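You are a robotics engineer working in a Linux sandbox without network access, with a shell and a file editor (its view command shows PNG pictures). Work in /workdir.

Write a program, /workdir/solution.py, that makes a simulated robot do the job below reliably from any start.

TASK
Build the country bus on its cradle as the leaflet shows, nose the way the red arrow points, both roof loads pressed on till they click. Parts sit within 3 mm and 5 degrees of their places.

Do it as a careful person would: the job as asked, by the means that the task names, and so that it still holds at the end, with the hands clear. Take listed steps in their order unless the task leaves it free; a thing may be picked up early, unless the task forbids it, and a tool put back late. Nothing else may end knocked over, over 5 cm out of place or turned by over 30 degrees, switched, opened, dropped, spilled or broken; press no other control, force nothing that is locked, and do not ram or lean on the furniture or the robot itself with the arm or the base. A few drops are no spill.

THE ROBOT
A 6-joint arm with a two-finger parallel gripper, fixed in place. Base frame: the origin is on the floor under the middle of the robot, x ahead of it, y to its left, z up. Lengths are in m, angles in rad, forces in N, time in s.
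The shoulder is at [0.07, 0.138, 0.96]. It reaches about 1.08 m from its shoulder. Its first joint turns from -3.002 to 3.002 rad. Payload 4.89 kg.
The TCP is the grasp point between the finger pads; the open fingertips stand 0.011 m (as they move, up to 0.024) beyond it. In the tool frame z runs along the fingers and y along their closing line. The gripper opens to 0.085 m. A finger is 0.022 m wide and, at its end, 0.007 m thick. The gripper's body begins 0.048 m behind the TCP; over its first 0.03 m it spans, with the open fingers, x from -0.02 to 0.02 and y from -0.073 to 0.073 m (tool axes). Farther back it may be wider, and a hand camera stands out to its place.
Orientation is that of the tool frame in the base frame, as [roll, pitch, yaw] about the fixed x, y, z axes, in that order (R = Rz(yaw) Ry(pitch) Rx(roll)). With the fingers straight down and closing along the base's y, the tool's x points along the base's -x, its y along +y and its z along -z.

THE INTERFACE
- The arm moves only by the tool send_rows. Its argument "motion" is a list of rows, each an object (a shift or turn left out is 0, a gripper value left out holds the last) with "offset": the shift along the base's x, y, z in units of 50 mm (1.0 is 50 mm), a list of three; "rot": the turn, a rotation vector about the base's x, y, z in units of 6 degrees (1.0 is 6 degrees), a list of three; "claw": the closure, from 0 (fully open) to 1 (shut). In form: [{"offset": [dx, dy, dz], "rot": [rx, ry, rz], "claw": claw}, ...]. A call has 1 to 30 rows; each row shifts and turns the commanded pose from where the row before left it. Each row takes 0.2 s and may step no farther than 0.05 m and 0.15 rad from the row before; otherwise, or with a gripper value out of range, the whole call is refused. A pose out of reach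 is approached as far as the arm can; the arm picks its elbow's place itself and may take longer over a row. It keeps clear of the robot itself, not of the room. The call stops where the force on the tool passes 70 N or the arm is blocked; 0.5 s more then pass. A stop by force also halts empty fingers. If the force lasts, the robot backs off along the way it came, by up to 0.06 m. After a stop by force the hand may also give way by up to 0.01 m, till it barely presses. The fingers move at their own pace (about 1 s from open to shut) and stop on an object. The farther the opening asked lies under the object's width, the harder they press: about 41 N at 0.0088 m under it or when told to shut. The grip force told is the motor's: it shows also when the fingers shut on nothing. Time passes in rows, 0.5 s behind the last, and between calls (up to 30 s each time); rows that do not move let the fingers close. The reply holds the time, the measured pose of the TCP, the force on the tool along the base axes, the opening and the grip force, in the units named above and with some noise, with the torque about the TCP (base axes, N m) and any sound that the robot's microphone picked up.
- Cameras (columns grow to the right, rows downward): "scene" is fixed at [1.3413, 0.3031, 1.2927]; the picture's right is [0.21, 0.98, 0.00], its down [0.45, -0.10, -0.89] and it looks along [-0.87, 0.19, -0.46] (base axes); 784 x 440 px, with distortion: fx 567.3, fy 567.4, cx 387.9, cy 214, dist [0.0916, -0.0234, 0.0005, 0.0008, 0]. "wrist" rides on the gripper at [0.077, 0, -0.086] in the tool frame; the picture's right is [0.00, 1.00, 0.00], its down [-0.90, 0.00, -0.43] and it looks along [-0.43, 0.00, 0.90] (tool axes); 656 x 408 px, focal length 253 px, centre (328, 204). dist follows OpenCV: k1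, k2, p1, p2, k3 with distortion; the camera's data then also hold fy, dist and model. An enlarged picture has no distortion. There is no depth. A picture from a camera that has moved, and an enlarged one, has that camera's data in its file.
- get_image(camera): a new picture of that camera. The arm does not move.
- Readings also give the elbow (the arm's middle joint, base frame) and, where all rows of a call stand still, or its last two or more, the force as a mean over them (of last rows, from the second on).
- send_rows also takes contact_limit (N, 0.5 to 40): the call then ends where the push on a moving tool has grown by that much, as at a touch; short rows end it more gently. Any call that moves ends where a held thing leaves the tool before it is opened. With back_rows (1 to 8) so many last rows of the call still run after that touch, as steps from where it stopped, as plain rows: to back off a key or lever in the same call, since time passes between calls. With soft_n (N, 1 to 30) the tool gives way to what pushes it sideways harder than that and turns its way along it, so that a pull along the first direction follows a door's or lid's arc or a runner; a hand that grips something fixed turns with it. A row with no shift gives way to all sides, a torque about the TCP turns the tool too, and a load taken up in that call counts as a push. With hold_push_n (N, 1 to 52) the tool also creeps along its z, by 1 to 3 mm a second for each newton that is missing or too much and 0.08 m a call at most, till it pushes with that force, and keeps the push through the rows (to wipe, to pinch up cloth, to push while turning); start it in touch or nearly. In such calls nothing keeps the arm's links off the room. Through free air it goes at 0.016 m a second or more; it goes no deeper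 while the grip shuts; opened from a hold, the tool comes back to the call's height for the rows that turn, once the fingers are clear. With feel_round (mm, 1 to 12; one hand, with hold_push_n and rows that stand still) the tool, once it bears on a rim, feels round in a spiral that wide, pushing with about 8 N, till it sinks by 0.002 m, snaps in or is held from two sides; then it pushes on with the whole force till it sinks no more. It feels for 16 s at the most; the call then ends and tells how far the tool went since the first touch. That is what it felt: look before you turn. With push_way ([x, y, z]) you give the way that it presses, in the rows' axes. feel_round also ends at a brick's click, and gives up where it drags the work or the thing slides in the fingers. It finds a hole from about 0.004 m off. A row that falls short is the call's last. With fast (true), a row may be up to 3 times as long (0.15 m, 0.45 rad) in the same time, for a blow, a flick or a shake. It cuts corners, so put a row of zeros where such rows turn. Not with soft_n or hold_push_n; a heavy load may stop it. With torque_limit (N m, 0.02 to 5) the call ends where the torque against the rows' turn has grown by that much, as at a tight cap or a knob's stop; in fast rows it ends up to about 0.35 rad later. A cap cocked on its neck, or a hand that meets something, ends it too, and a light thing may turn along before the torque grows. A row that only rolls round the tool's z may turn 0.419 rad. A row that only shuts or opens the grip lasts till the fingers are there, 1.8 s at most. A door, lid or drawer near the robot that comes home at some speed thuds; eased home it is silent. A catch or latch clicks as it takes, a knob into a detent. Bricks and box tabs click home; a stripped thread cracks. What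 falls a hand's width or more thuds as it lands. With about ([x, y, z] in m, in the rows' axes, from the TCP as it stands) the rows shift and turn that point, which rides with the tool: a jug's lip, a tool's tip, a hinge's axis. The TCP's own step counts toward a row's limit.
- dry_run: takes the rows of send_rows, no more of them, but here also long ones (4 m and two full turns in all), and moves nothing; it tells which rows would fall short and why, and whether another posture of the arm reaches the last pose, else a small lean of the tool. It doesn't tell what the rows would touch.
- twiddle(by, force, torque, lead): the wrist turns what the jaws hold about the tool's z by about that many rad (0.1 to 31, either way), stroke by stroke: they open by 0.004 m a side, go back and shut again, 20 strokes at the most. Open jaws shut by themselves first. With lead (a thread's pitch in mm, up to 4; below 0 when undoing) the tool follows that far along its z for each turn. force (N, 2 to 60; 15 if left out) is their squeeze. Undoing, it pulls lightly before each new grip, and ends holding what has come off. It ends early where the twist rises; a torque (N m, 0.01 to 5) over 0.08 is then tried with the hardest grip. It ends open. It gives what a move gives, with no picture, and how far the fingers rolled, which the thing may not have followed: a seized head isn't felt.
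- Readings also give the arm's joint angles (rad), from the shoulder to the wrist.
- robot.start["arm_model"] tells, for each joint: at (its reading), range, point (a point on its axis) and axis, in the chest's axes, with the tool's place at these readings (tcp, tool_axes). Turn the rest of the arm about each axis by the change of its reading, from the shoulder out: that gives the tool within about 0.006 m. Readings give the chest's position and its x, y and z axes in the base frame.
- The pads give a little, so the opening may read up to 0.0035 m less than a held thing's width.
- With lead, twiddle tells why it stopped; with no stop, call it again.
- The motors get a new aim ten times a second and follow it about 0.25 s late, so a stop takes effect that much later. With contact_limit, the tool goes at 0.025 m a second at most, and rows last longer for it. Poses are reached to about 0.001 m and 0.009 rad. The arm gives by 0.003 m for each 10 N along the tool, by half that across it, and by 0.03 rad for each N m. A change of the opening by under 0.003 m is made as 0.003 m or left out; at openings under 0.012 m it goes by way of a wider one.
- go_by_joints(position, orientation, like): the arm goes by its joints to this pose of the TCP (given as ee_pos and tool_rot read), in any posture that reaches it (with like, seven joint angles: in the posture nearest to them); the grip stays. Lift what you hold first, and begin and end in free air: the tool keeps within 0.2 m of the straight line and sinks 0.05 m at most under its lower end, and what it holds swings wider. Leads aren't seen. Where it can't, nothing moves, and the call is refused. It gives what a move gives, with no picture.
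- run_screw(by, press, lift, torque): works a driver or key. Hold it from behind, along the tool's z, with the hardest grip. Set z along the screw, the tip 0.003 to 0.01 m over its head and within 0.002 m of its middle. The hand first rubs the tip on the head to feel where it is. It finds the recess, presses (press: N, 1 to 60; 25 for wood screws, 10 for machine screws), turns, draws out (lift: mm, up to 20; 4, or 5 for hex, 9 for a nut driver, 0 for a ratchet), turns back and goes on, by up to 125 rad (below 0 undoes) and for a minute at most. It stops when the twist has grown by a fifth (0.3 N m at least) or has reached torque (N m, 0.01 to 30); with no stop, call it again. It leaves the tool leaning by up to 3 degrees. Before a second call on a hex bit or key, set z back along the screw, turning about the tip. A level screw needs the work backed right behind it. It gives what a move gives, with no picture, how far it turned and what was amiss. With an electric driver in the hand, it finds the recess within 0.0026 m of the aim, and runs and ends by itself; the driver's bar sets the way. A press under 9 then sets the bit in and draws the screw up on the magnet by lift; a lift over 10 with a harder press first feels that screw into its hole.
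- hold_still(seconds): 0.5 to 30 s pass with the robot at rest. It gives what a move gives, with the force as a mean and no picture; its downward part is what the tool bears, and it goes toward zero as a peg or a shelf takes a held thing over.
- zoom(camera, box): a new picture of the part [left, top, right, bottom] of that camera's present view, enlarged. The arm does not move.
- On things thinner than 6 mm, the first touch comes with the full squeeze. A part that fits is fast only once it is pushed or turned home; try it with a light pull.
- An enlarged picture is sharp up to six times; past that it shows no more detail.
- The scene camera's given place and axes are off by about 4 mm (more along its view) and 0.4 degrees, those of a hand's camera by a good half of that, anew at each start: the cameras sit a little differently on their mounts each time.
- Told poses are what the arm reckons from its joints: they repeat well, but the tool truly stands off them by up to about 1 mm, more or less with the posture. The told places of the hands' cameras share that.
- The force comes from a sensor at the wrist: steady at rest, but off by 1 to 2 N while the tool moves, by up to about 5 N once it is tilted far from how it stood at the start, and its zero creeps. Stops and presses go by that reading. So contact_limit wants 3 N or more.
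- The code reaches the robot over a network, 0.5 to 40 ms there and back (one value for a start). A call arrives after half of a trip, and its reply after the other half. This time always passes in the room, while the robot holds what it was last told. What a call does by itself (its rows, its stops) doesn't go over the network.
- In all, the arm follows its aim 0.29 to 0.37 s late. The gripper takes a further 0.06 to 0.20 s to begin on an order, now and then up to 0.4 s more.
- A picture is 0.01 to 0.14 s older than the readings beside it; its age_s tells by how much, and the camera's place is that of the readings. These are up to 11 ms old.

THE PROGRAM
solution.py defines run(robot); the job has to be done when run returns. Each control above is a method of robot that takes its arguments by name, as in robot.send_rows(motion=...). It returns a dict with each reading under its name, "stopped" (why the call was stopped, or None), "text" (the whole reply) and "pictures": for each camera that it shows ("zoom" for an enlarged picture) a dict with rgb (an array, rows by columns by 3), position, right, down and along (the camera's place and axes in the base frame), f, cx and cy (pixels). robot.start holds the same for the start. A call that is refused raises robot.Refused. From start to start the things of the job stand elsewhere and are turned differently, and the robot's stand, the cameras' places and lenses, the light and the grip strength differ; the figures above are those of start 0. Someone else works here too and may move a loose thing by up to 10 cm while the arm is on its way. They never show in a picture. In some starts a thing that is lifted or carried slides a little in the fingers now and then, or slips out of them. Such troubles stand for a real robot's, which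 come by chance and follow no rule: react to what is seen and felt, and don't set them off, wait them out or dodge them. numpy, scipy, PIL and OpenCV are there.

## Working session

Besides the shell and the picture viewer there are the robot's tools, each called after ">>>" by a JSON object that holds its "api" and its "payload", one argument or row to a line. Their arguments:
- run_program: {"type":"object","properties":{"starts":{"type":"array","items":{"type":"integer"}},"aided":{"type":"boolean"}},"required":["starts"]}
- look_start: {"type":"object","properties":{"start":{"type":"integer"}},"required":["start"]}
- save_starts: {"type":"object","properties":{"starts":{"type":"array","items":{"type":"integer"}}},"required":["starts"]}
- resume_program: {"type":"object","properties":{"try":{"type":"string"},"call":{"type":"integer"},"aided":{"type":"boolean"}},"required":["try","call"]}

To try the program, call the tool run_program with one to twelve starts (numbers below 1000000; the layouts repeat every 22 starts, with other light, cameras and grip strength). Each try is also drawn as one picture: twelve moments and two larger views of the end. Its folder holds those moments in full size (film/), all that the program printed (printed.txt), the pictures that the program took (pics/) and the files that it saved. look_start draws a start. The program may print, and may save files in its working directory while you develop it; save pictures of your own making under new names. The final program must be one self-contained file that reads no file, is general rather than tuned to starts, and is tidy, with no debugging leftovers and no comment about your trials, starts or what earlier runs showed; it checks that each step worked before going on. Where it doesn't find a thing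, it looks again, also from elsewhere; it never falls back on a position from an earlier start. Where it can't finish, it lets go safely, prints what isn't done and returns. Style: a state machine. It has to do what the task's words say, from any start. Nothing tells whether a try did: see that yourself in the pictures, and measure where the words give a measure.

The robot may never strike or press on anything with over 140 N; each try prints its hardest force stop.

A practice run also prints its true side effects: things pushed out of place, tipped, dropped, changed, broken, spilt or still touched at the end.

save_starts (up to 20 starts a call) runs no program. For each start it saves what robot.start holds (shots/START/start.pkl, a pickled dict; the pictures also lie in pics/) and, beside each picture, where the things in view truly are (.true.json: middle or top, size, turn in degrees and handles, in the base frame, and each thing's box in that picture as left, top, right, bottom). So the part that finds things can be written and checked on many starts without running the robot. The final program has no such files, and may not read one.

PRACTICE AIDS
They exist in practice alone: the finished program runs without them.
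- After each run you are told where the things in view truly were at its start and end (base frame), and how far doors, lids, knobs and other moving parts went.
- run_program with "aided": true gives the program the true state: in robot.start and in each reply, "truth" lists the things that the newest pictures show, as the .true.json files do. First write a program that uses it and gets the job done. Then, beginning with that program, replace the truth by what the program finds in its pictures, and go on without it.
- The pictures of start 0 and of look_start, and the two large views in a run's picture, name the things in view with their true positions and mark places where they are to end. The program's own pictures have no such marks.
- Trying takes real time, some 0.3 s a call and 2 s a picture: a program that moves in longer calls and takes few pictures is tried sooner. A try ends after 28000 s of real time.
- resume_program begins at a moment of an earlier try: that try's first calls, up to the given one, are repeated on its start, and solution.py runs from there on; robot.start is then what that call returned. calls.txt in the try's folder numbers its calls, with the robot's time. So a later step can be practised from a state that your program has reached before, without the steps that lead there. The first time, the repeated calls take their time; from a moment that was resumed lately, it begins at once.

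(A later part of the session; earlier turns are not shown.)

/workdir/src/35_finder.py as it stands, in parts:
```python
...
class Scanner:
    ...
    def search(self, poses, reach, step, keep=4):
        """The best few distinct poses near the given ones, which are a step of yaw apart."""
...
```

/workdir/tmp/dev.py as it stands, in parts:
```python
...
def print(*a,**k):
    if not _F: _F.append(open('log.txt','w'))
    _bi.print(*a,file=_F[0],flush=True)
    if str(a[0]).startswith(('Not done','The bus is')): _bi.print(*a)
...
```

>>> {"api": "run_program", "payload": {
  "starts": [134,135,136,137,138,139,140,141,142,143,144]
}}

```text
start 134: the program ran to its end; ended at 710 s after 461 calls; force stops 0; side effects: none; picture: runs/026_start134/film.png
truly, at the start (base frame, m): bus chassis middle [0.434, 0.373, 0.759], turned 16.0 degrees; wheel set middle [0.376, 0.658, 0.76], turned -110.0 degrees; wheel set middle [0.292, 0.702, 0.76], turned 37.0 degrees; bus bumper middle [0.274, 0.44, 0.747], turned 16.0 degrees; bus bonnet middle [0.115, 0.654, 0.754], turned 113.0 degrees; bus body middle [0.777, 0.513, 0.755], turned 84.0 degrees; bus bench middle [0.652, 0.734, 0.761], turned -140.0 degrees; bus bench middle [0.559, 0.663, 0.761], turned 180.0 degrees; bus bench middle [0.657, 0.353, 0.761], turned 58.0 degrees; windscreen panel middle [0.573, 0.565, 0.78], turned 0.0 degrees; tail board middle [0.61, 0.481, 0.774], turned 92.0 degrees; spare wheel middle [0.675, 0.495, 0.746], turned -30.0 degrees; bus roof middle [0.066, 0.442, 0.753], turned -92.0 degrees; toy milk churn middle [0.523, 0.465, 0.753], turned 131.0 degrees; toy coffee sack middle [0.78, 0.652, 0.757], turned -94.0 degrees
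truly, at the end (base frame, m): bus chassis middle [0.379, 0.575, 0.785], turned 0.0 degrees; wheel set middle [0.311, 0.575, 0.776], turned 180.0 degrees; wheel set middle [0.465, 0.575, 0.776], turned 0.0 degrees; bus bumper middle [0.491, 0.575, 0.784], turned 0.0 degrees; bus bonnet middle [0.467, 0.575, 0.811], turned 0.0 degrees; bus body middle [0.349, 0.575, 0.812], turned 0.0 degrees; bus bench middle [0.349, 0.574, 0.827], turned 0.0 degrees; bus bench middle [0.307, 0.575, 0.827], turned 0.0 degrees; bus bench middle [0.392, 0.575, 0.827], turned 0.0 degrees; windscreen panel middle [0.428, 0.575, 0.84], turned 0.0 degrees; tail board middle [0.261, 0.575, 0.84], turned 0.0 degrees; bus roof middle [0.348, 0.575, 0.881], turned 0.0 degrees; toy milk churn middle [0.378, 0.576, 0.898], turned -105.0 degrees; toy coffee sack middle [0.308, 0.575, 0.897], turned 113.0 degrees; leaflet middle [0.425, 0.87, 0.873], turned 0.0 degrees
The bus is built.

start 135: the program ran to its end; ended at 704 s after 479 calls; force stops 0; side effects: none; picture: runs/026_start135/film.png
truly, at the start (base frame, m): bus chassis middle [0.371, 0.377, 0.759], turned -127.0 degrees; wheel set middle [0.038, 0.595, 0.76], turned 133.0 degrees; wheel set middle [0.183, 0.734, 0.76], turned -6.0 degrees; bus bumper middle [0.075, 0.503, 0.747], turned 51.0 degrees; bus bonnet middle [0.239, 0.401, 0.754], turned 167.0 degrees; bus body middle [0.726, 0.501, 0.755], turned -151.0 degrees; bus bench middle [0.536, 0.73, 0.761], turned -152.0 degrees; bus bench middle [0.511, 0.541, 0.761], turned -139.0 degrees; bus bench middle [0.353, 0.741, 0.761], turned -134.0 degrees; windscreen panel middle [0.523, 0.615, 0.78], turned 0.0 degrees; tail board middle [0.574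, 0.469, 0.774], turned -155.0 degrees; spare wheel middle [0.637, 0.701, 0.755], turned -162.0 degrees; bus roof middle [0.057, 0.768, 0.753], turned -74.0 degrees; toy milk churn middle [0.266, 0.742, 0.753], turned -21.0 degrees; toy coffee sack middle [0.691, 0.742, 0.757], turned -111.0 degrees
truly, at the end (base frame, m): bus chassis middle [0.33, 0.625, 0.785], turned 0.0 degrees; wheel set middle [0.415, 0.625, 0.776], turned 0.0 degrees; wheel set middle [0.262, 0.625, 0.776], turned 0.0 degrees; bus bumper middle [0.441, 0.624, 0.784], turned 0.0 degrees; bus bonnet middle [0.417, 0.625, 0.811], turned 0.0 degrees; bus body middle [0.298, 0.625, 0.812], turned 0.0 degrees; bus bench middle [0.34, 0.625, 0.827], turned 0.0 degrees; bus bench middle [0.298, 0.625, 0.827], turned 0.0 degrees; bus bench middle [0.256, 0.625, 0.827], turned 0.0 degrees; windscreen panel middle [0.377, 0.624, 0.84], turned 0.0 degrees; tail board middle [0.211, 0.625, 0.84], turned 0.0 degrees; spare wheel middle [0.207, 0.625, 0.833], turned 180.0 degrees; bus roof middle [0.298, 0.624, 0.881], turned 0.0 degrees; toy milk churn middle [0.328, 0.624, 0.898], turned -90.0 degrees; toy coffee sack middle [0.258, 0.624, 0.897], turned 92.0 degrees; leaflet middle [0.412, 0.915, 0.873], turned -4.0 degrees
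The bus is built.

start 136: the program ran to its end; ended at 704 s after 481 calls; force stops 0; side effects: none; picture: runs/026_start136/film.png
truly, at the start (base frame, m): bus chassis middle [0.413, 0.47, 0.759], turned 60.0 degrees; wheel set middle [0.264, 0.478, 0.76], turned 116.0 degrees; wheel set middle [0.6, 0.56, 0.76], turned 165.0 degrees; bus bumper middle [0.188, 0.681, 0.747], turned 56.0 degrees; bus bonnet middle [0.049, 0.59, 0.754], turned -8.0 degrees; bus body middle [0.811, 0.556, 0.755], turned -103.0 degrees; bus bench middle [0.692, 0.506, 0.761], turned 26.0 degrees; bus bench middle [0.556, 0.791, 0.761], turned -112.0 degrees; bus bench middle [0.786, 0.718, 0.761], turned 10.0 degrees; windscreen panel middle [0.623, 0.665, 0.78], turned 0.0 degrees; tail board middle [0.672, 0.412, 0.774], turned 128.0 degrees; spare wheel middle [0.621, 0.729, 0.755], turned -126.0 degrees; bus roof middle [0.146, 0.884, 0.753], turned -95.0 degrees; toy milk churn middle [0.518, 0.46, 0.753], turned -80.0 degrees; toy coffee sack middle [0.754, 0.786, 0.757], turned 168.0 degrees
truly, at the end (base frame, m): bus chassis middle [0.43, 0.675, 0.785], turned 0.0 degrees; wheel set middle [0.362, 0.676, 0.776], turned -1.0 degrees; wheel set middle [0.514, 0.675, 0.776], turned 0.0 degrees; bus bumper middle [0.541, 0.675, 0.784], turned 0.0 degrees; bus bonnet middle [0.517, 0.675, 0.811], turned 0.0 degrees; bus body middle [0.399, 0.675, 0.812], turned 180.0 degrees; bus bench middle [0.399, 0.675, 0.827], turned -1.0 degrees; bus bench middle [0.357, 0.675, 0.827], turned 0.0 degrees; bus bench middle [0.441, 0.675, 0.827], turned 0.0 degrees; windscreen panel middle [0.478, 0.675, 0.84], turned 0.0 degrees; tail board middle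 [0.312, 0.676, 0.84], turned 0.0 degrees; bus roof middle [0.399, 0.676, 0.881], turned -1.0 degrees; toy milk churn middle [0.429, 0.676, 0.898], turned -92.0 degrees; toy coffee sack middle [0.359, 0.676, 0.897], turned -158.0 degrees; leaflet middle [0.451, 0.974, 0.873], turned -2.0 degrees
The bus is built.

start 137: the program ran to its end; ended at 710 s after 458 calls; force stops 0; side effects: none; picture: runs/026_start137/film.png
truly, at the start (base frame, m): bus chassis middle [0.393, 0.475, 0.759], turned 3.0 degrees; wheel set middle [0.24, 0.376, 0.76], turned -177.0 degrees; wheel set middle [0.375, 0.35, 0.76], turned 141.0 degrees; bus bumper middle [0.002, 0.502, 0.747], turned 118.0 degrees; bus bonnet middle [0.158, 0.452, 0.754], turned 84.0 degrees; bus body middle [0.675, 0.41, 0.755], turned 119.0 degrees; bus bench middle [0.591, 0.693, 0.761], turned 179.0 degrees; bus bench middle [0.473, 0.392, 0.761], turned 7.0 degrees; bus bench middle [0.676, 0.702, 0.761], turned -24.0 degrees; windscreen panel middle [0.573, 0.565, 0.78], turned 0.0 degrees; tail board middle [0.395, 0.697, 0.774], turned -32.0 degrees; spare wheel middle [0.491, 0.723, 0.756], turned 177.0 degrees; bus roof middle [0.123, 0.604, 0.753], turned -103.0 degrees; toy milk churn middle [0.502, 0.328, 0.753], turned 53.0 degrees; toy coffee sack middle [0.76, 0.613, 0.757], turned -135.0 degrees
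truly, at the end (base frame, m): bus chassis middle [0.38, 0.575, 0.785], turned 0.0 degrees; wheel set middle [0.312, 0.575, 0.776], turned 180.0 degrees; wheel set middle [0.465, 0.574, 0.776], turned 0.0 degrees; bus bumper middle [0.491, 0.575, 0.784], turned 0.0 degrees; bus bonnet middle [0.468, 0.574, 0.811], turned 0.0 degrees; bus body middle [0.349, 0.575, 0.812], turned 0.0 degrees; bus bench middle [0.349, 0.575, 0.827], turned -1.0 degrees; bus bench middle [0.307, 0.574, 0.827], turned 0.0 degrees; bus bench middle [0.391, 0.574, 0.827], turned 0.0 degrees; windscreen panel middle [0.428, 0.575, 0.84], turned 0.0 degrees; tail board middle [0.262, 0.575, 0.84], turned 0.0 degrees; spare wheel middle [0.258, 0.575, 0.833], turned 0.0 degrees; bus roof middle [0.349, 0.575, 0.881], turned 0.0 degrees; toy milk churn middle [0.379, 0.575, 0.898], turned 91.0 degrees; toy coffee sack middle [0.309, 0.575, 0.897], turned 68.0 degrees; leaflet middle [0.43, 0.869, 0.873], turned 5.0 degrees
The bus is built.

start 138: the program ran to its end; ended at 764 s after 487 calls; force stops 0; side effects: none; picture: runs/026_start138/film.png
truly, at the start (base frame, m): bus chassis middle [0.189, 0.394, 0.759], turned 96.0 degrees; wheel set middle [0.273, 0.391, 0.76], turned 79.0 degrees; wheel set middle [0.057, 0.5, 0.76], turned 88.0 degrees; bus bumper middle [0.048, 0.428, 0.747], turned 76.0 degrees; bus bonnet middle [0.25, 0.756, 0.754], turned -17.0 degrees; bus body middle [0.695, 0.489, 0.755], turned 68.0 degrees; bus bench middle [0.451, 0.398, 0.761], turned 166.0 degrees; bus bench middle [0.575, 0.503, 0.761], turned -91.0 degrees; bus bench middle [0.703, 0.635, 0.761], turned 112.0 degrees; windscreen panel middle [0.473, 0.615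, 0.78], turned 0.0 degrees; tail board middle [0.45, 0.73, 0.774], turned 77.0 degrees; spare wheel middle [0.364, 0.784, 0.755], turned -116.0 degrees; bus roof middle [0.031, 0.672, 0.753], turned -35.0 degrees; toy milk churn middle [0.279, 0.512, 0.753], turned -59.0 degrees; toy coffee sack middle [0.392, 0.552, 0.757], turned 60.0 degrees
truly, at the end (base frame, m): bus chassis middle [0.28, 0.625, 0.785], turned 0.0 degrees; wheel set middle [0.365, 0.624, 0.776], turned 0.0 degrees; wheel set middle [0.212, 0.624, 0.776], turned -180.0 degrees; bus bumper middle [0.391, 0.625, 0.784], turned 0.0 degrees; bus bonnet middle [0.367, 0.625, 0.811], turned 0.0 degrees; bus body middle [0.249, 0.625, 0.812], turned 0.0 degrees; bus bench middle [0.207, 0.625, 0.827], turned -1.0 degrees; bus bench middle [0.25, 0.625, 0.827], turned 0.0 degrees; bus bench middle [0.291, 0.625, 0.827], turned -1.0 degrees; windscreen panel middle [0.328, 0.624, 0.84], turned 0.0 degrees; tail board middle [0.162, 0.626, 0.84], turned 0.0 degrees; spare wheel middle [0.158, 0.626, 0.833], turned 180.0 degrees; bus roof middle [0.25, 0.625, 0.881], turned -1.0 degrees; toy milk churn middle [0.28, 0.624, 0.898], turned -66.0 degrees; toy coffee sack middle [0.21, 0.625, 0.897], turned -129.0 degrees; leaflet middle [0.326, 0.932, 0.873], turned 0.0 degrees
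The bus is built.

start 139: the program ran to its end; ended at 762 s after 514 calls; force stops 0; side effects: none; picture: runs/026_start139/film.png
truly, at the start (base frame, m): bus chassis middle [0.332, 0.423, 0.759], turned 1.0 degrees; wheel set middle [0.018, 0.415, 0.76], turned -31.0 degrees; wheel set middle [0.189, 0.532, 0.76], turned 37.0 degrees; bus bumper middle [0.032, 0.755, 0.747], turned 14.0 degrees; bus bonnet middle [0.291, 0.297, 0.754], turned 168.0 degrees; bus body middle [0.801, 0.467, 0.755], turned 93.0 degrees; bus bench middle [0.452, 0.686, 0.761], turned -130.0 degrees; bus bench middle [0.671, 0.837, 0.761], turned 93.0 degrees; bus bench middle [0.53, 0.382, 0.761], turned 37.0 degrees; windscreen panel middle [0.573, 0.565, 0.78], turned 0.0 degrees; tail board middle [0.678, 0.457, 0.774], turned 121.0 degrees; spare wheel middle [0.612, 0.486, 0.755], turned 157.0 degrees; bus roof middle [0.156, 0.653, 0.753], turned 14.0 degrees; toy milk churn middle [0.556, 0.628, 0.753], turned 91.0 degrees; toy coffee sack middle [0.593, 0.364, 0.757], turned -136.0 degrees
truly, at the end (base frame, m): bus chassis middle [0.38, 0.575, 0.785], turned 0.0 degrees; wheel set middle [0.464, 0.575, 0.776], turned -180.0 degrees; wheel set middle [0.311, 0.575, 0.776], turned 0.0 degrees; bus bumper middle [0.491, 0.575, 0.784], turned 0.0 degrees; bus bonnet middle [0.467, 0.575, 0.811], turned 0.0 degrees; bus body middle [0.349, 0.575, 0.812], turned 0.0 degrees; bus bench middle [0.306, 0.575, 0.827], turned 0.0 degrees; bus bench middle [0.391, 0.575, 0.827], turned 0.0 degrees; bus bench middle [0.348, 0.575, 0.827], turned 0.0 degrees; windscreen panel middle [0.428, 0.575, 0.84], turned 0.0 degrees; tail board middle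 [0.261, 0.575, 0.84], turned 0.0 degrees; spare wheel middle [0.257, 0.575, 0.833], turned 1.0 degrees; bus roof middle [0.349, 0.575, 0.881], turned 0.0 degrees; toy milk churn middle [0.379, 0.575, 0.898], turned -104.0 degrees; toy coffee sack middle [0.309, 0.575, 0.897], turned 170.0 degrees; leaflet middle [0.363, 0.87, 0.873], turned 5.0 degrees
The bus is built.

start 140: the program ran to its end; ended at 684 s after 471 calls; force stops 0; side effects: none; picture: runs/026_start140/film.png
truly, at the start (base frame, m): bus chassis middle [0.338, 0.63, 0.759], turned 5.0 degrees; wheel set middle [0.319, 0.489, 0.76], turned -32.0 degrees; wheel set middle [-0.034, 0.687, 0.76], turned -70.0 degrees; bus bumper middle [0.071, 0.607, 0.747], turned -100.0 degrees; bus bonnet middle [0.121, 0.511, 0.754], turned 87.0 degrees; bus body middle [0.721, 0.595, 0.755], turned 78.0 degrees; bus bench middle [0.55, 0.828, 0.761], turned -180.0 degrees; bus bench middle [0.512, 0.595, 0.761], turned -177.0 degrees; bus bench middle [0.586, 0.613, 0.761], turned 66.0 degrees; windscreen panel middle [0.473, 0.715, 0.78], turned 0.0 degrees; tail board middle [0.619, 0.489, 0.774], turned -21.0 degrees; spare wheel middle [0.37, 0.85, 0.755], turned -11.0 degrees; bus roof middle [0.019, 0.831, 0.753], turned 173.0 degrees; toy milk churn middle [0.244, 0.855, 0.753], turned -24.0 degrees; toy coffee sack middle [0.614, 0.844, 0.757], turned 148.0 degrees
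truly, at the end (base frame, m): bus chassis middle [0.28, 0.725, 0.785], turned 0.0 degrees; wheel set middle [0.365, 0.725, 0.776], turned 180.0 degrees; wheel set middle [0.212, 0.725, 0.776], turned 180.0 degrees; bus bumper middle [0.391, 0.725, 0.784], turned 0.0 degrees; bus bonnet middle [0.367, 0.724, 0.811], turned 0.0 degrees; bus body middle [0.249, 0.725, 0.812], turned 0.0 degrees; bus bench middle [0.249, 0.724, 0.827], turned 0.0 degrees; bus bench middle [0.207, 0.724, 0.827], turned -1.0 degrees; bus bench middle [0.291, 0.724, 0.827], turned 0.0 degrees; windscreen panel middle [0.328, 0.725, 0.84], turned 0.0 degrees; tail board middle [0.162, 0.725, 0.84], turned 0.0 degrees; spare wheel middle [0.158, 0.725, 0.833], turned 180.0 degrees; bus roof middle [0.249, 0.725, 0.881], turned 0.0 degrees; toy milk churn middle [0.279, 0.725, 0.898], turned -90.0 degrees; toy coffee sack middle [0.209, 0.725, 0.897], turned 156.0 degrees; leaflet middle [0.227, 0.997, 0.873], turned -3.0 degrees
The bus is built.

start 141: the program ran to its end; ended at 758 s after 504 calls; force stops 0; side effects: none; picture: runs/026_start141/film.png
truly, at the start (base frame, m): bus chassis middle [0.441, 0.447, 0.759], turned -179.0 degrees; wheel set middle [0.101, 0.485, 0.76], turned -88.0 degrees; wheel set middle [0.168, 0.564, 0.76], turned -91.0 degrees; bus bumper middle [0.283, 0.388, 0.747], turned -101.0 degrees; bus bonnet middle [0.049, 0.383, 0.754], turned 126.0 degrees; bus body middle [0.722, 0.75, 0.755], turned -84.0 degrees; bus bench middle [0.531, 0.251, 0.761], turned -118.0 degrees; bus bench middle [0.465, 0.324, 0.761], turned 173.0 degrees; bus bench middle [0.503, 0.705, 0.761], turned -119.0 degrees; windscreen panel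 middle [0.573, 0.565, 0.78], turned 0.0 degrees; tail board middle [0.633, 0.72, 0.774], turned -76.0 degrees; spare wheel middle [0.778, 0.503, 0.755], turned -147.0 degrees; bus roof middle [0.051, 0.666, 0.753], turned -72.0 degrees; toy milk churn middle [0.434, 0.725, 0.753], turned 63.0 degrees; toy coffee sack middle [0.678, 0.505, 0.757], turned -66.0 degrees
truly, at the end (base frame, m): bus chassis middle [0.379, 0.575, 0.785], turned 0.0 degrees; wheel set middle [0.464, 0.575, 0.776], turned -180.0 degrees; wheel set middle [0.312, 0.575, 0.776], turned -180.0 degrees; bus bumper middle [0.491, 0.576, 0.784], turned 0.0 degrees; bus bonnet middle [0.467, 0.575, 0.811], turned 0.0 degrees; bus body middle [0.349, 0.575, 0.812], turned 0.0 degrees; bus bench middle [0.391, 0.575, 0.827], turned 0.0 degrees; bus bench middle [0.349, 0.575, 0.827], turned 0.0 degrees; bus bench middle [0.307, 0.575, 0.827], turned 0.0 degrees; windscreen panel middle [0.428, 0.575, 0.84], turned 0.0 degrees; tail board middle [0.262, 0.575, 0.84], turned 0.0 degrees; spare wheel middle [0.258, 0.575, 0.833], turned 180.0 degrees; bus roof middle [0.349, 0.575, 0.881], turned 0.0 degrees; toy milk churn middle [0.379, 0.575, 0.898], turned -106.0 degrees; toy coffee sack middle [0.309, 0.575, 0.897], turned -62.0 degrees; leaflet middle [0.411, 0.882, 0.873], turned -1.0 degrees
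The bus is built.

start 142: the program ran to its end; ended at 730 s after 471 calls; force stops 0; side effects: none; picture: runs/026_start142/film.png
truly, at the start (base frame, m): bus chassis middle [0.466, 0.373, 0.759], turned -92.0 degrees; wheel set middle [0.093, 0.531, 0.76], turned 149.0 degrees; wheel set middle [0.372, 0.356, 0.76], turned 125.0 degrees; bus bumper middle [0.196, 0.369, 0.747], turned -170.0 degrees; bus bonnet middle [0.275, 0.507, 0.754], turned 88.0 degrees; bus body middle [0.864, 0.516, 0.755], turned -89.0 degrees; bus bench middle [0.547, 0.699, 0.761], turned 155.0 degrees; bus bench middle [0.767, 0.321, 0.761], turned -64.0 degrees; bus bench middle [0.951, 0.499, 0.761], turned -169.0 degrees; windscreen panel middle [0.673, 0.565, 0.78], turned 0.0 degrees; tail board middle [0.526, 0.364, 0.774], turned -156.0 degrees; spare wheel middle [0.824, 0.64, 0.755], turned 11.0 degrees; bus roof middle [0.192, 0.64, 0.753], turned 87.0 degrees; toy milk churn middle [0.631, 0.446, 0.753], turned -20.0 degrees; toy coffee sack middle [0.718, 0.379, 0.757], turned 2.0 degrees; baluster middle [0.068, 0.61, 0.765], turned 0.0 degrees
truly, at the end (base frame, m): bus chassis middle [0.481, 0.574, 0.785], turned 0.0 degrees; wheel set middle [0.566, 0.575, 0.776], turned 180.0 degrees; wheel set middle [0.412, 0.574, 0.776], turned 0.0 degrees; bus bumper middle [0.592, 0.575, 0.784], turned 0.0 degrees; bus bonnet middle [0.568, 0.574, 0.811], turned 0.0 degrees; bus body middle [0.449, 0.575, 0.812], turned 0.0 degrees; bus bench middle [0.407, 0.574, 0.827], turned 0.0 degrees; bus bench middle [0.45, 0.575, 0.827], turned 0.0 degrees; bus bench middle [0.492, 0.575, 0.827], turned -1.0 degrees; windscreen panel middle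 [0.529, 0.575, 0.84], turned 0.0 degrees; tail board middle [0.362, 0.575, 0.84], turned 0.0 degrees; bus roof middle [0.45, 0.576, 0.881], turned 0.0 degrees; toy milk churn middle [0.48, 0.576, 0.898], turned -95.0 degrees; toy coffee sack middle [0.41, 0.576, 0.897], turned 102.0 degrees; leaflet middle [0.511, 0.855, 0.873], turned 1.0 degrees
The bus is built.

start 143: the program ran to its end; ended at 740 s after 508 calls; force stops 0; side effects: none; picture: runs/026_start143/film.png
truly, at the start (base frame, m): bus chassis middle [0.464, 0.153, 0.759], turned 39.0 degrees; wheel set middle [0.402, 0.187, 0.76], turned 142.0 degrees; wheel set middle [0.636, 0.064, 0.76], turned 36.0 degrees; bus bumper middle [0.351, 0.414, 0.747], turned 124.0 degrees; bus bonnet middle [0.696, 0.37, 0.754], turned 157.0 degrees; bus body middle [0.947, -0.135, 0.755], turned 38.0 degrees; bus bench middle [0.71, -0.149, 0.761], turned -42.0 degrees; bus bench middle [0.579, -0.018, 0.761], turned 99.0 degrees; bus bench middle [0.958, -0.271, 0.761], turned 141.0 degrees; windscreen panel middle [0.84, 0.03, 0.78], turned -45.0 degrees; tail board middle [0.854, 0.222, 0.774], turned -8.0 degrees; spare wheel middle [0.93, 0.118, 0.755], turned -18.0 degrees; bus roof middle [0.541, 0.473, 0.753], turned -128.0 degrees; toy milk churn middle [0.649, -0.037, 0.753], turned 177.0 degrees; toy coffee sack middle [0.774, 0.254, 0.757], turned 111.0 degrees; baluster middle [0.414, 0.519, 0.765], turned -45.0 degrees
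truly, at the end (base frame, m): bus chassis middle [0.71, 0.173, 0.785], turned -45.0 degrees; wheel set middle [0.769, 0.114, 0.776], turned -45.0 degrees; wheel set middle [0.662, 0.222, 0.776], turned 135.0 degrees; bus bumper middle [0.789, 0.095, 0.784], turned -45.0 degrees; bus bonnet middle [0.772, 0.112, 0.811], turned -45.0 degrees; bus body middle [0.687, 0.195, 0.812], turned -45.0 degrees; bus bench middle [0.687, 0.195, 0.827], turned -45.0 degrees; bus bench middle [0.658, 0.225, 0.827], turned -45.0 degrees; bus bench middle [0.717, 0.166, 0.827], turned -45.0 degrees; windscreen panel middle [0.744, 0.14, 0.84], turned 135.0 degrees; tail board middle [0.626, 0.258, 0.84], turned -45.0 degrees; bus roof middle [0.688, 0.197, 0.881], turned -45.0 degrees; toy milk churn middle [0.709, 0.175, 0.898], turned -136.0 degrees; toy coffee sack middle [0.659, 0.225, 0.897], turned 68.0 degrees; leaflet middle [0.924, 0.365, 0.873], turned -44.0 degrees
The bus is built.

start 144: the program ran to its end; ended at 784 s after 520 calls; force stops 0; side effects: none; picture: runs/026_start144/film.png
truly, at the start (base frame, m): bus chassis middle [0.695, -0.332, 0.759], turned 94.0 degrees; wheel set middle [0.425, -0.379, 0.76], turned -107.0 degrees; wheel set middle [0.383, -0.294, 0.76], turned -48.0 degrees; bus bumper middle [0.654, 0.037, 0.747], turned -106.0 degrees; bus bonnet middle [0.382, -0.029, 0.754], turned -67.0 degrees; bus body middle [0.575, -0.753, 0.755], turned -162.0 degrees; bus bench middle [0.4, -0.497, 0.761], turned 11.0 degrees; bus bench middle [0.338, -0.575, 0.761], turned 61.0 degrees; bus bench middle [0.428, -0.586, 0.761], turned -79.0 degrees; windscreen panel middle [0.565, -0.523, 0.78], turned -90.0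 degrees; tail board middle [0.648, -0.534, 0.774], turned -45.0 degrees; spare wheel middle [0.827, -0.628, 0.755], turned 10.0 degrees; bus roof middle [0.668, -0.099, 0.753], turned 128.0 degrees; toy milk churn middle [0.41, -0.664, 0.753], turned 19.0 degrees; toy coffee sack middle [0.712, -0.534, 0.757], turned 1.0 degrees; balcony shutter middle [0.68, 0.203, 0.777], turned -90.0 degrees
truly, at the end (base frame, m): bus chassis middle [0.575, -0.329, 0.785], turned -90.0 degrees; wheel set middle [0.574, -0.261, 0.776], turned 89.0 degrees; wheel set middle [0.574, -0.414, 0.776], turned 89.0 degrees; bus bumper middle [0.574, -0.441, 0.784], turned -90.0 degrees; bus bonnet middle [0.574, -0.417, 0.811], turned -90.0 degrees; bus body middle [0.575, -0.299, 0.812], turned -90.0 degrees; bus bench middle [0.575, -0.257, 0.827], turned -90.0 degrees; bus bench middle [0.574, -0.341, 0.827], turned -90.0 degrees; bus bench middle [0.575, -0.299, 0.827], turned -90.0 degrees; windscreen panel middle [0.575, -0.378, 0.84], turned 90.0 degrees; tail board middle [0.576, -0.212, 0.84], turned -90.0 degrees; bus roof middle [0.575, -0.299, 0.881], turned -91.0 degrees; toy milk churn middle [0.575, -0.329, 0.898], turned -178.0 degrees; toy coffee sack middle [0.576, -0.259, 0.897], turned -22.0 degrees; leaflet middle [0.876, -0.345, 0.873], turned -88.0 degrees
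The bus is built.
```

```bash
cd /workdir && for s in 134 135 136 137 138 139 140 141 142 143 144; do echo "== $s"; grep -E "review spare|TROUBLE|left the|thud|forget" runs/026_start$s/log.txt | cut -c1-170; echo "snaps: $(grep -c -i snap runs/026_start$s/log.txt)"; done; ls runs/026_start134 runs/026_start134/film
```

```text
== 134
[ 706.6 #460]   review spare wheel [-0.23  0.56 -0.73  0.   -0.42  0.11] q 0.52
snaps: 2
== 135
[ 670.9 #465]   review spare wheel [-0.61  0.28 -0.61  0.    0.01 -0.04] q 0.60
snaps: 2
== 136
[ 262.1 #212] pick TROUBLE the bonnet is not where it was
[ 266.3 #216]   forget bonnet [ 49.01 590.02 753.04]
[ 700.1 #480]   review spare wheel [-0.46  1.14 -0.93  0.   -0.54 -0.02] q 0.74
snaps: 2
== 137
[ 511.4 #337]    stop: row 28: the held thing left the tool None F [0.8 0.1 0. ] w 0.0218 ['heard: thud']
[ 511.4 #337] carry TROUBLE the arm stopped: stopped in row 28: the held thing left the tool; the commanded pose is now the measured one
carry: the arm stopped: stopped in row 28: the held thing left the tool; the commanded pose is now the measured one
[ 511.4 #337]   forget spare wheel [287.84 625.43 934.62]
[ 529.3 #356] review spare wheel -> find cpu 2.2 
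[ 706.2 #457]   review spare wheel [ 0.04  0.28 -0.85  0.   -0.25 -0.12] q 0.72
snaps: 2
== 138
[ 370.1 #250]    stop: row 11: the held thing left the tool None F [ 0.2 -0.7 -0.5] w 0.0 ['heard: thud']
[ 370.1 #250] carry TROUBLE the arm stopped: stopped in row 11: the held thing left the tool; the commanded pose is now the measured one
carry: the arm stopped: stopped in row 11: the held thing left the tool; the commanded pose is now the measured one
[ 370.1 #250]   forget bench [411.27 450.61 872.73]
[ 625.0 #409] pick TROUBLE the sack is not where it was
[ 744.6 #479]   review spare wheel [ 0.37  1.16 -0.91 -0.   -0.09  0.12] q 0.86
snaps: 2
== 139
[ 744.0 #506]   review spare wheel [-1.44  0.09 -0.89  0.   -0.53  0.81] q 0.55
snaps: 2
== 140
[ 680.5 #470]   review spare wheel [-0.4   0.16 -0.97  0.   -0.5   0.01] q 0.58
snaps: 2
== 141
[ 732.9 #496]   review spare wheel [ 0.34  0.33 -0.74  0.   -0.41 -0.02] q 0.74
snaps: 2
== 142
[ 206.6 #154] pick TROUBLE the wheel set is not where it was
[ 211.4 #158]   forget wheel set [ 93.36 530.75 759.32]
[ 684.7 #436] insert TROUBLE the churn does not go in
[ 726.0 #470]   review spare wheel [-0.02  0.53 -0.98 -0.   -0.11  0.28] q 0.77
snaps: 2
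== 143
[ 186.6 #175]    stop: row 11: the held thing left the tool None F [ 0.2 -1.1  0. ] w 0.0481 ['heard: thud']
[ 186.6 #175] carry TROUBLE the arm stopped: stopped in row 11: the held thing left the tool; the commanded pose is now the measured one
carry: the arm stopped: stopped in row 11: the held thing left the tool; the commanded pose is now the measured one
[ 186.6 #175]   forget wheel set [642.78  88.86 850.72]
[ 198.8 #185] pick TROUBLE the wheel set is not where it was
[ 203.1 #189]   forget wheel set [638.    81.79 759.86]
[ 736.3 #507]   review spare wheel [-1.75  0.12 -1.17  0.   -0.17  0.47] q 0.53
snaps: 2
== 144
[ 354.4 #257]    stop: row 12: the held thing left the tool None F [0.1 0.1 1.2] w 0.0 ['heard: thud']
[ 354.4 #257] carry TROUBLE the arm stopped: stopped in row 12: the held thing left the tool; the commanded pose is now the measured one
carry: the arm stopped: stopped in row 12: the held thing left the tool; the commanded pose is now the measured one
[ 354.4 #257]   forget bench [ 491.44 -410.65  873.08]
[ 780.0 #519]   review spare wheel [ 0.28  0.61 -1.    0.    0.19 -0.16] q 0.81
snaps: 2
runs/026_start134:
calls.txt
film
film.png
log.txt
ov
pics
printed.txt
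snap
solution.py

runs/026_start134/film:
00_0s.png
01_26s.png
02_61s.png
03_94s.png
04_130s.png
05_167s.png
06_220s.png
07_277s.png
08_357s.png
09_444s.png
10_590s.png
11_710s.png
```

View /workdir/runs/026_start143/film.png

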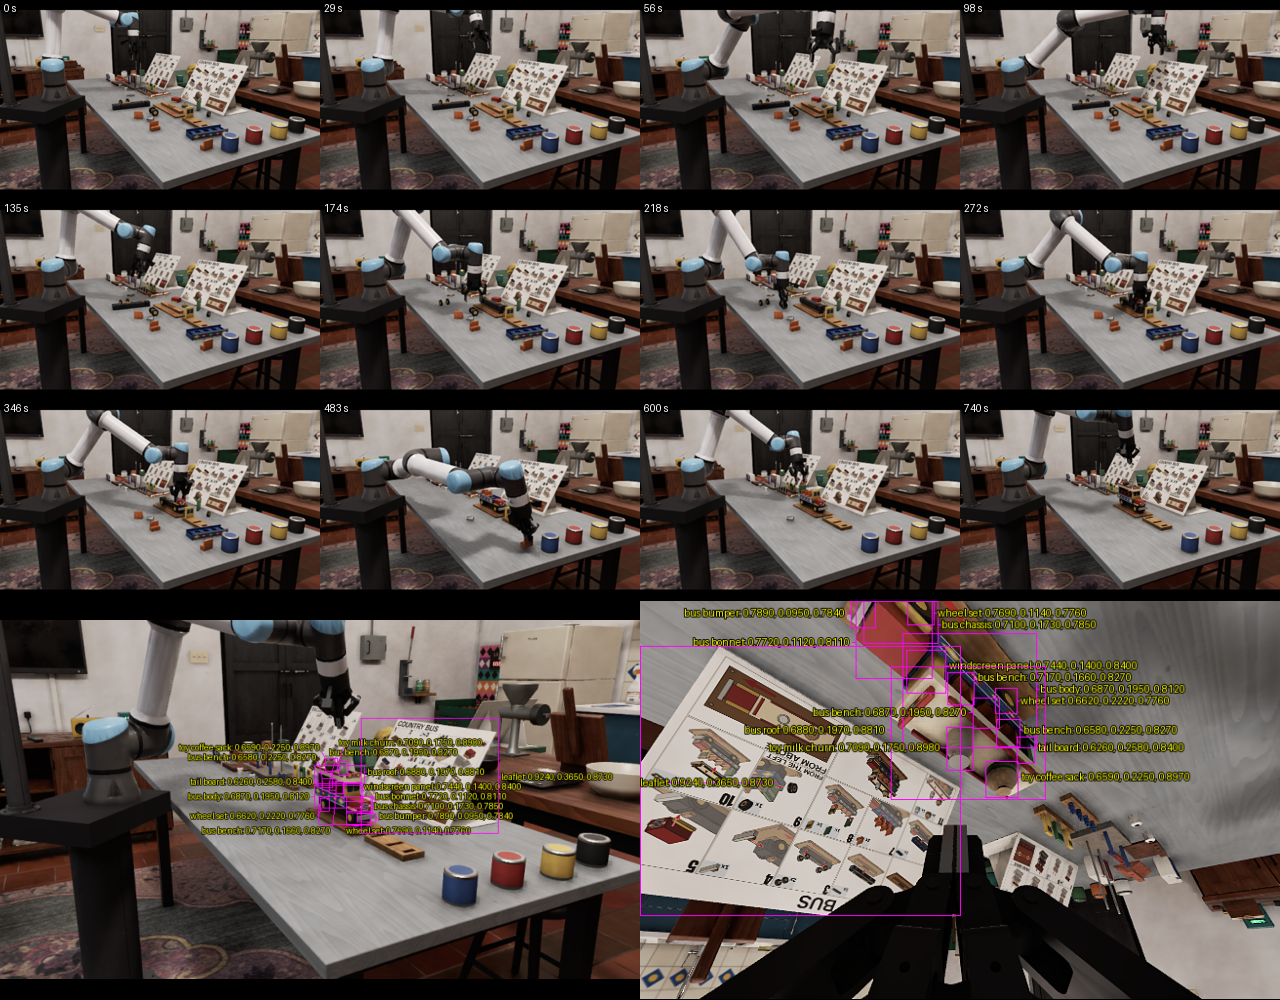

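```bash
cd /workdir && grep -n -A32 "plan churn" runs/026_start142/log.txt | cut -c1-190 | head -60; for s in 134 135 136 137 138 139 140 141 142 143 144; do grep -E "^\[.*\] verify" runs/026_start$s/log.txt; done | python3 -c "
import sys,re,collections,numpy as np
d=collections.defaultdict(list)
for l in sys.stdin:
    m=re.search(r'verify (.*?) -> (\w+) cpu \S+ \[(.*?)\] q (\S+)',l)
    d[m[1]].append([*map(float,m[3].split()),float(m[4])])
np.set_printoptions(precision=2,suppress=True)
for k,v in d.items():
    v=np.array(v); print(k,len(v),'maxabs',np.abs(v[:,:6]).max(0),'minq',v[:,6].min())
"
```

```text
136:[ 646.7 #417] plan churn -> pick cpu 4.4 w26 c1.0+1.9+1.1 lean 50>40 open 40 seat=True
137-[ 662.7 #423] pick churn -> carry cpu 0.2 opening 26.1 of 26.0
138-[ 674.1 #427]   held q 0.72 [-3.81 -0.06  3.25 -0.02  0.34  0.02] slip [0.08 0.06 0.06] cpu 0.9
139-[ 677.0 #430]   held q 0.72 [-2.82 -0.25  2.28 -0.06  0.42  0.05] slip [-0.03  0.08 -0.1 ] cpu 1.0
140-[ 679.4 #433]   held q 0.72 [-2.78 -0.46  2.32 -0.07  0.74  0.06] slip [-0.12  0.07  0.  ] cpu 0.9
141-[ 681.9 #434]    stop: row 5: touch 5.0 F [-1.4  2.2  2.9] w 0.0261 
142-[ 683.4 #435]    stop: row 5: touch 10.0 F [-1.8  2.5  1.2] w 0.0261 
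143-[ 684.7 #436] insert TROUBLE the churn does not go in
144-insert: the churn does not go in
145-[ 686.4 #437] recover churn -> carry cpu 0.0 
146-[ 688.1 #440]   held q 0.81 [ -6.36  -0.25   2.67  -0.18 -16.34   0.12] slip [-0.04  0.05 -0.05] cpu 1.4
147-[ 691.3 #443]   held q 0.76 [ -6.33  -0.35   2.75  -0.24 -16.42   0.16] slip [ 0.05  0.17 -0.02] cpu 1.1
148-[ 694.1 #446]   held q 0.78 [ -6.58  -0.2    2.71  -0.28 -16.44   0.18] slip [-0.01  0.14 -0.12] cpu 1.1
149-[ 697.6 #447]    stop: row 9: touch 5.0 F [-0.9  0.9  2.4] w 0.0261 
150-[ 697.6 #447] insert churn -> release cpu 0.0 [ 0.12  1.04  0.76  0.06 -0.2  -0.06]
151-[ 700.8 #451] verify churn -> press cpu 0.6 [-0.01  1.51  0.91  0.02 -0.01 -0.  ] q 0.79
152-[ 709.7 #455]    stop: row 12: touch 15 F [-0.4 -0.1  1.1] w 0.0 ['heard: snap']
153-[ 711.4 #456] press churn -> verify cpu 0.1 
154-[ 711.4 #458] verify churn -> accept cpu 0.6 [ 0.45  1.13  0.54  0.27  0.08 -0.  ] q 0.64
155-The churn is in place.
156-[ 711.4 #458] find churn -> review cpu 0.0 
157-[ 726.0 #470]   review wheel set [-0.37 -0.5  -0.46 -0.34  0.    0.22] q 0.45
158-[ 726.0 #470]   review wheel set [ 0.22 -0.28 -0.34 -0.17 -0.    0.27] q 0.45
159-[ 726.0 #470]   review bumper [ 1.16 -0.08  0.04 -1.38  1.86 -0.16] q 0.45
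160-[ 726.0 #470]   review bonnet [ 0.68 -0.21 -0.1   0.11  0.23  0.23] q 0.73
161-[ 726.0 #470]   review body [ 0.24  0.14  0.51  0.21  0.04 -0.09] q 0.45
162-[ 726.0 #470]   review bench [-0.5  -0.55 -0.05 -0.25  0.36  1.29] q 0.39
163-[ 726.0 #470]   review bench [ 0.77 -0.65 -0.62 -1.3  -0.46  1.1 ] q 0.33
164-[ 726.0 #470]   review bench [ 0.33 -1.02 -1.05 -1.81 -0.02  0.11] q 0.37
165-[ 726.0 #470]   review tail board [ 0.23  0.53 -0.11  0.07 -0.42  0.23] q 0.45
166-[ 726.0 #470]   review windscreen [ 0.39  0.62 -0.17  0.16 -0.02  0.09] q 0.57
167-[ 726.0 #470]   review spare wheel [-0.02  0.53 -0.98 -0.   -0.11  0.28] q 0.77
168-[ 726.0 #470]   review roof [ 0.41  1.17 -0.39 -0.18  0.11  0.15] q 0.79
chassis 11 maxabs [0.45 0.45 0.34 0.36 0.35 0.37] minq 0.56
wheel set 22 maxabs [0.9  1.   0.3  0.28 0.   0.59] minq 0.64
bumper 11 maxabs [0.68 1.11 1.92 0.42 1.03 0.7 ] minq 0.43
bonnet 11 maxabs [0.4  0.89 0.8  0.13 0.15 0.4 ] minq 0.69
body 11 maxabs [0.65 0.45 0.45 0.42 0.16 0.28] minq 0.49
bench 33 maxabs [0.97 1.26 1.12 1.05 1.04 0.74] minq 0.57
tail board 11 maxabs [0.6  0.67 0.69 0.15 0.45 0.43] minq 0.73
windscreen 11 maxabs [0.95 0.94 0.45 0.18 0.27 0.62] minq 0.86
spare wheel 11 maxabs [0.99 0.62 0.77 0.   0.3  0.34] minq 0.7
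roof 11 maxabs [0.83 0.71 0.67 0.33 0.37 0.28] minq 0.68
sack 17 maxabs [1.1  1.46 1.4  0.49 0.19 0.  ] minq 0.77
churn 18 maxabs [1.16 1.51 1.28 0.39 0.16 0.  ] minq 0.55
```

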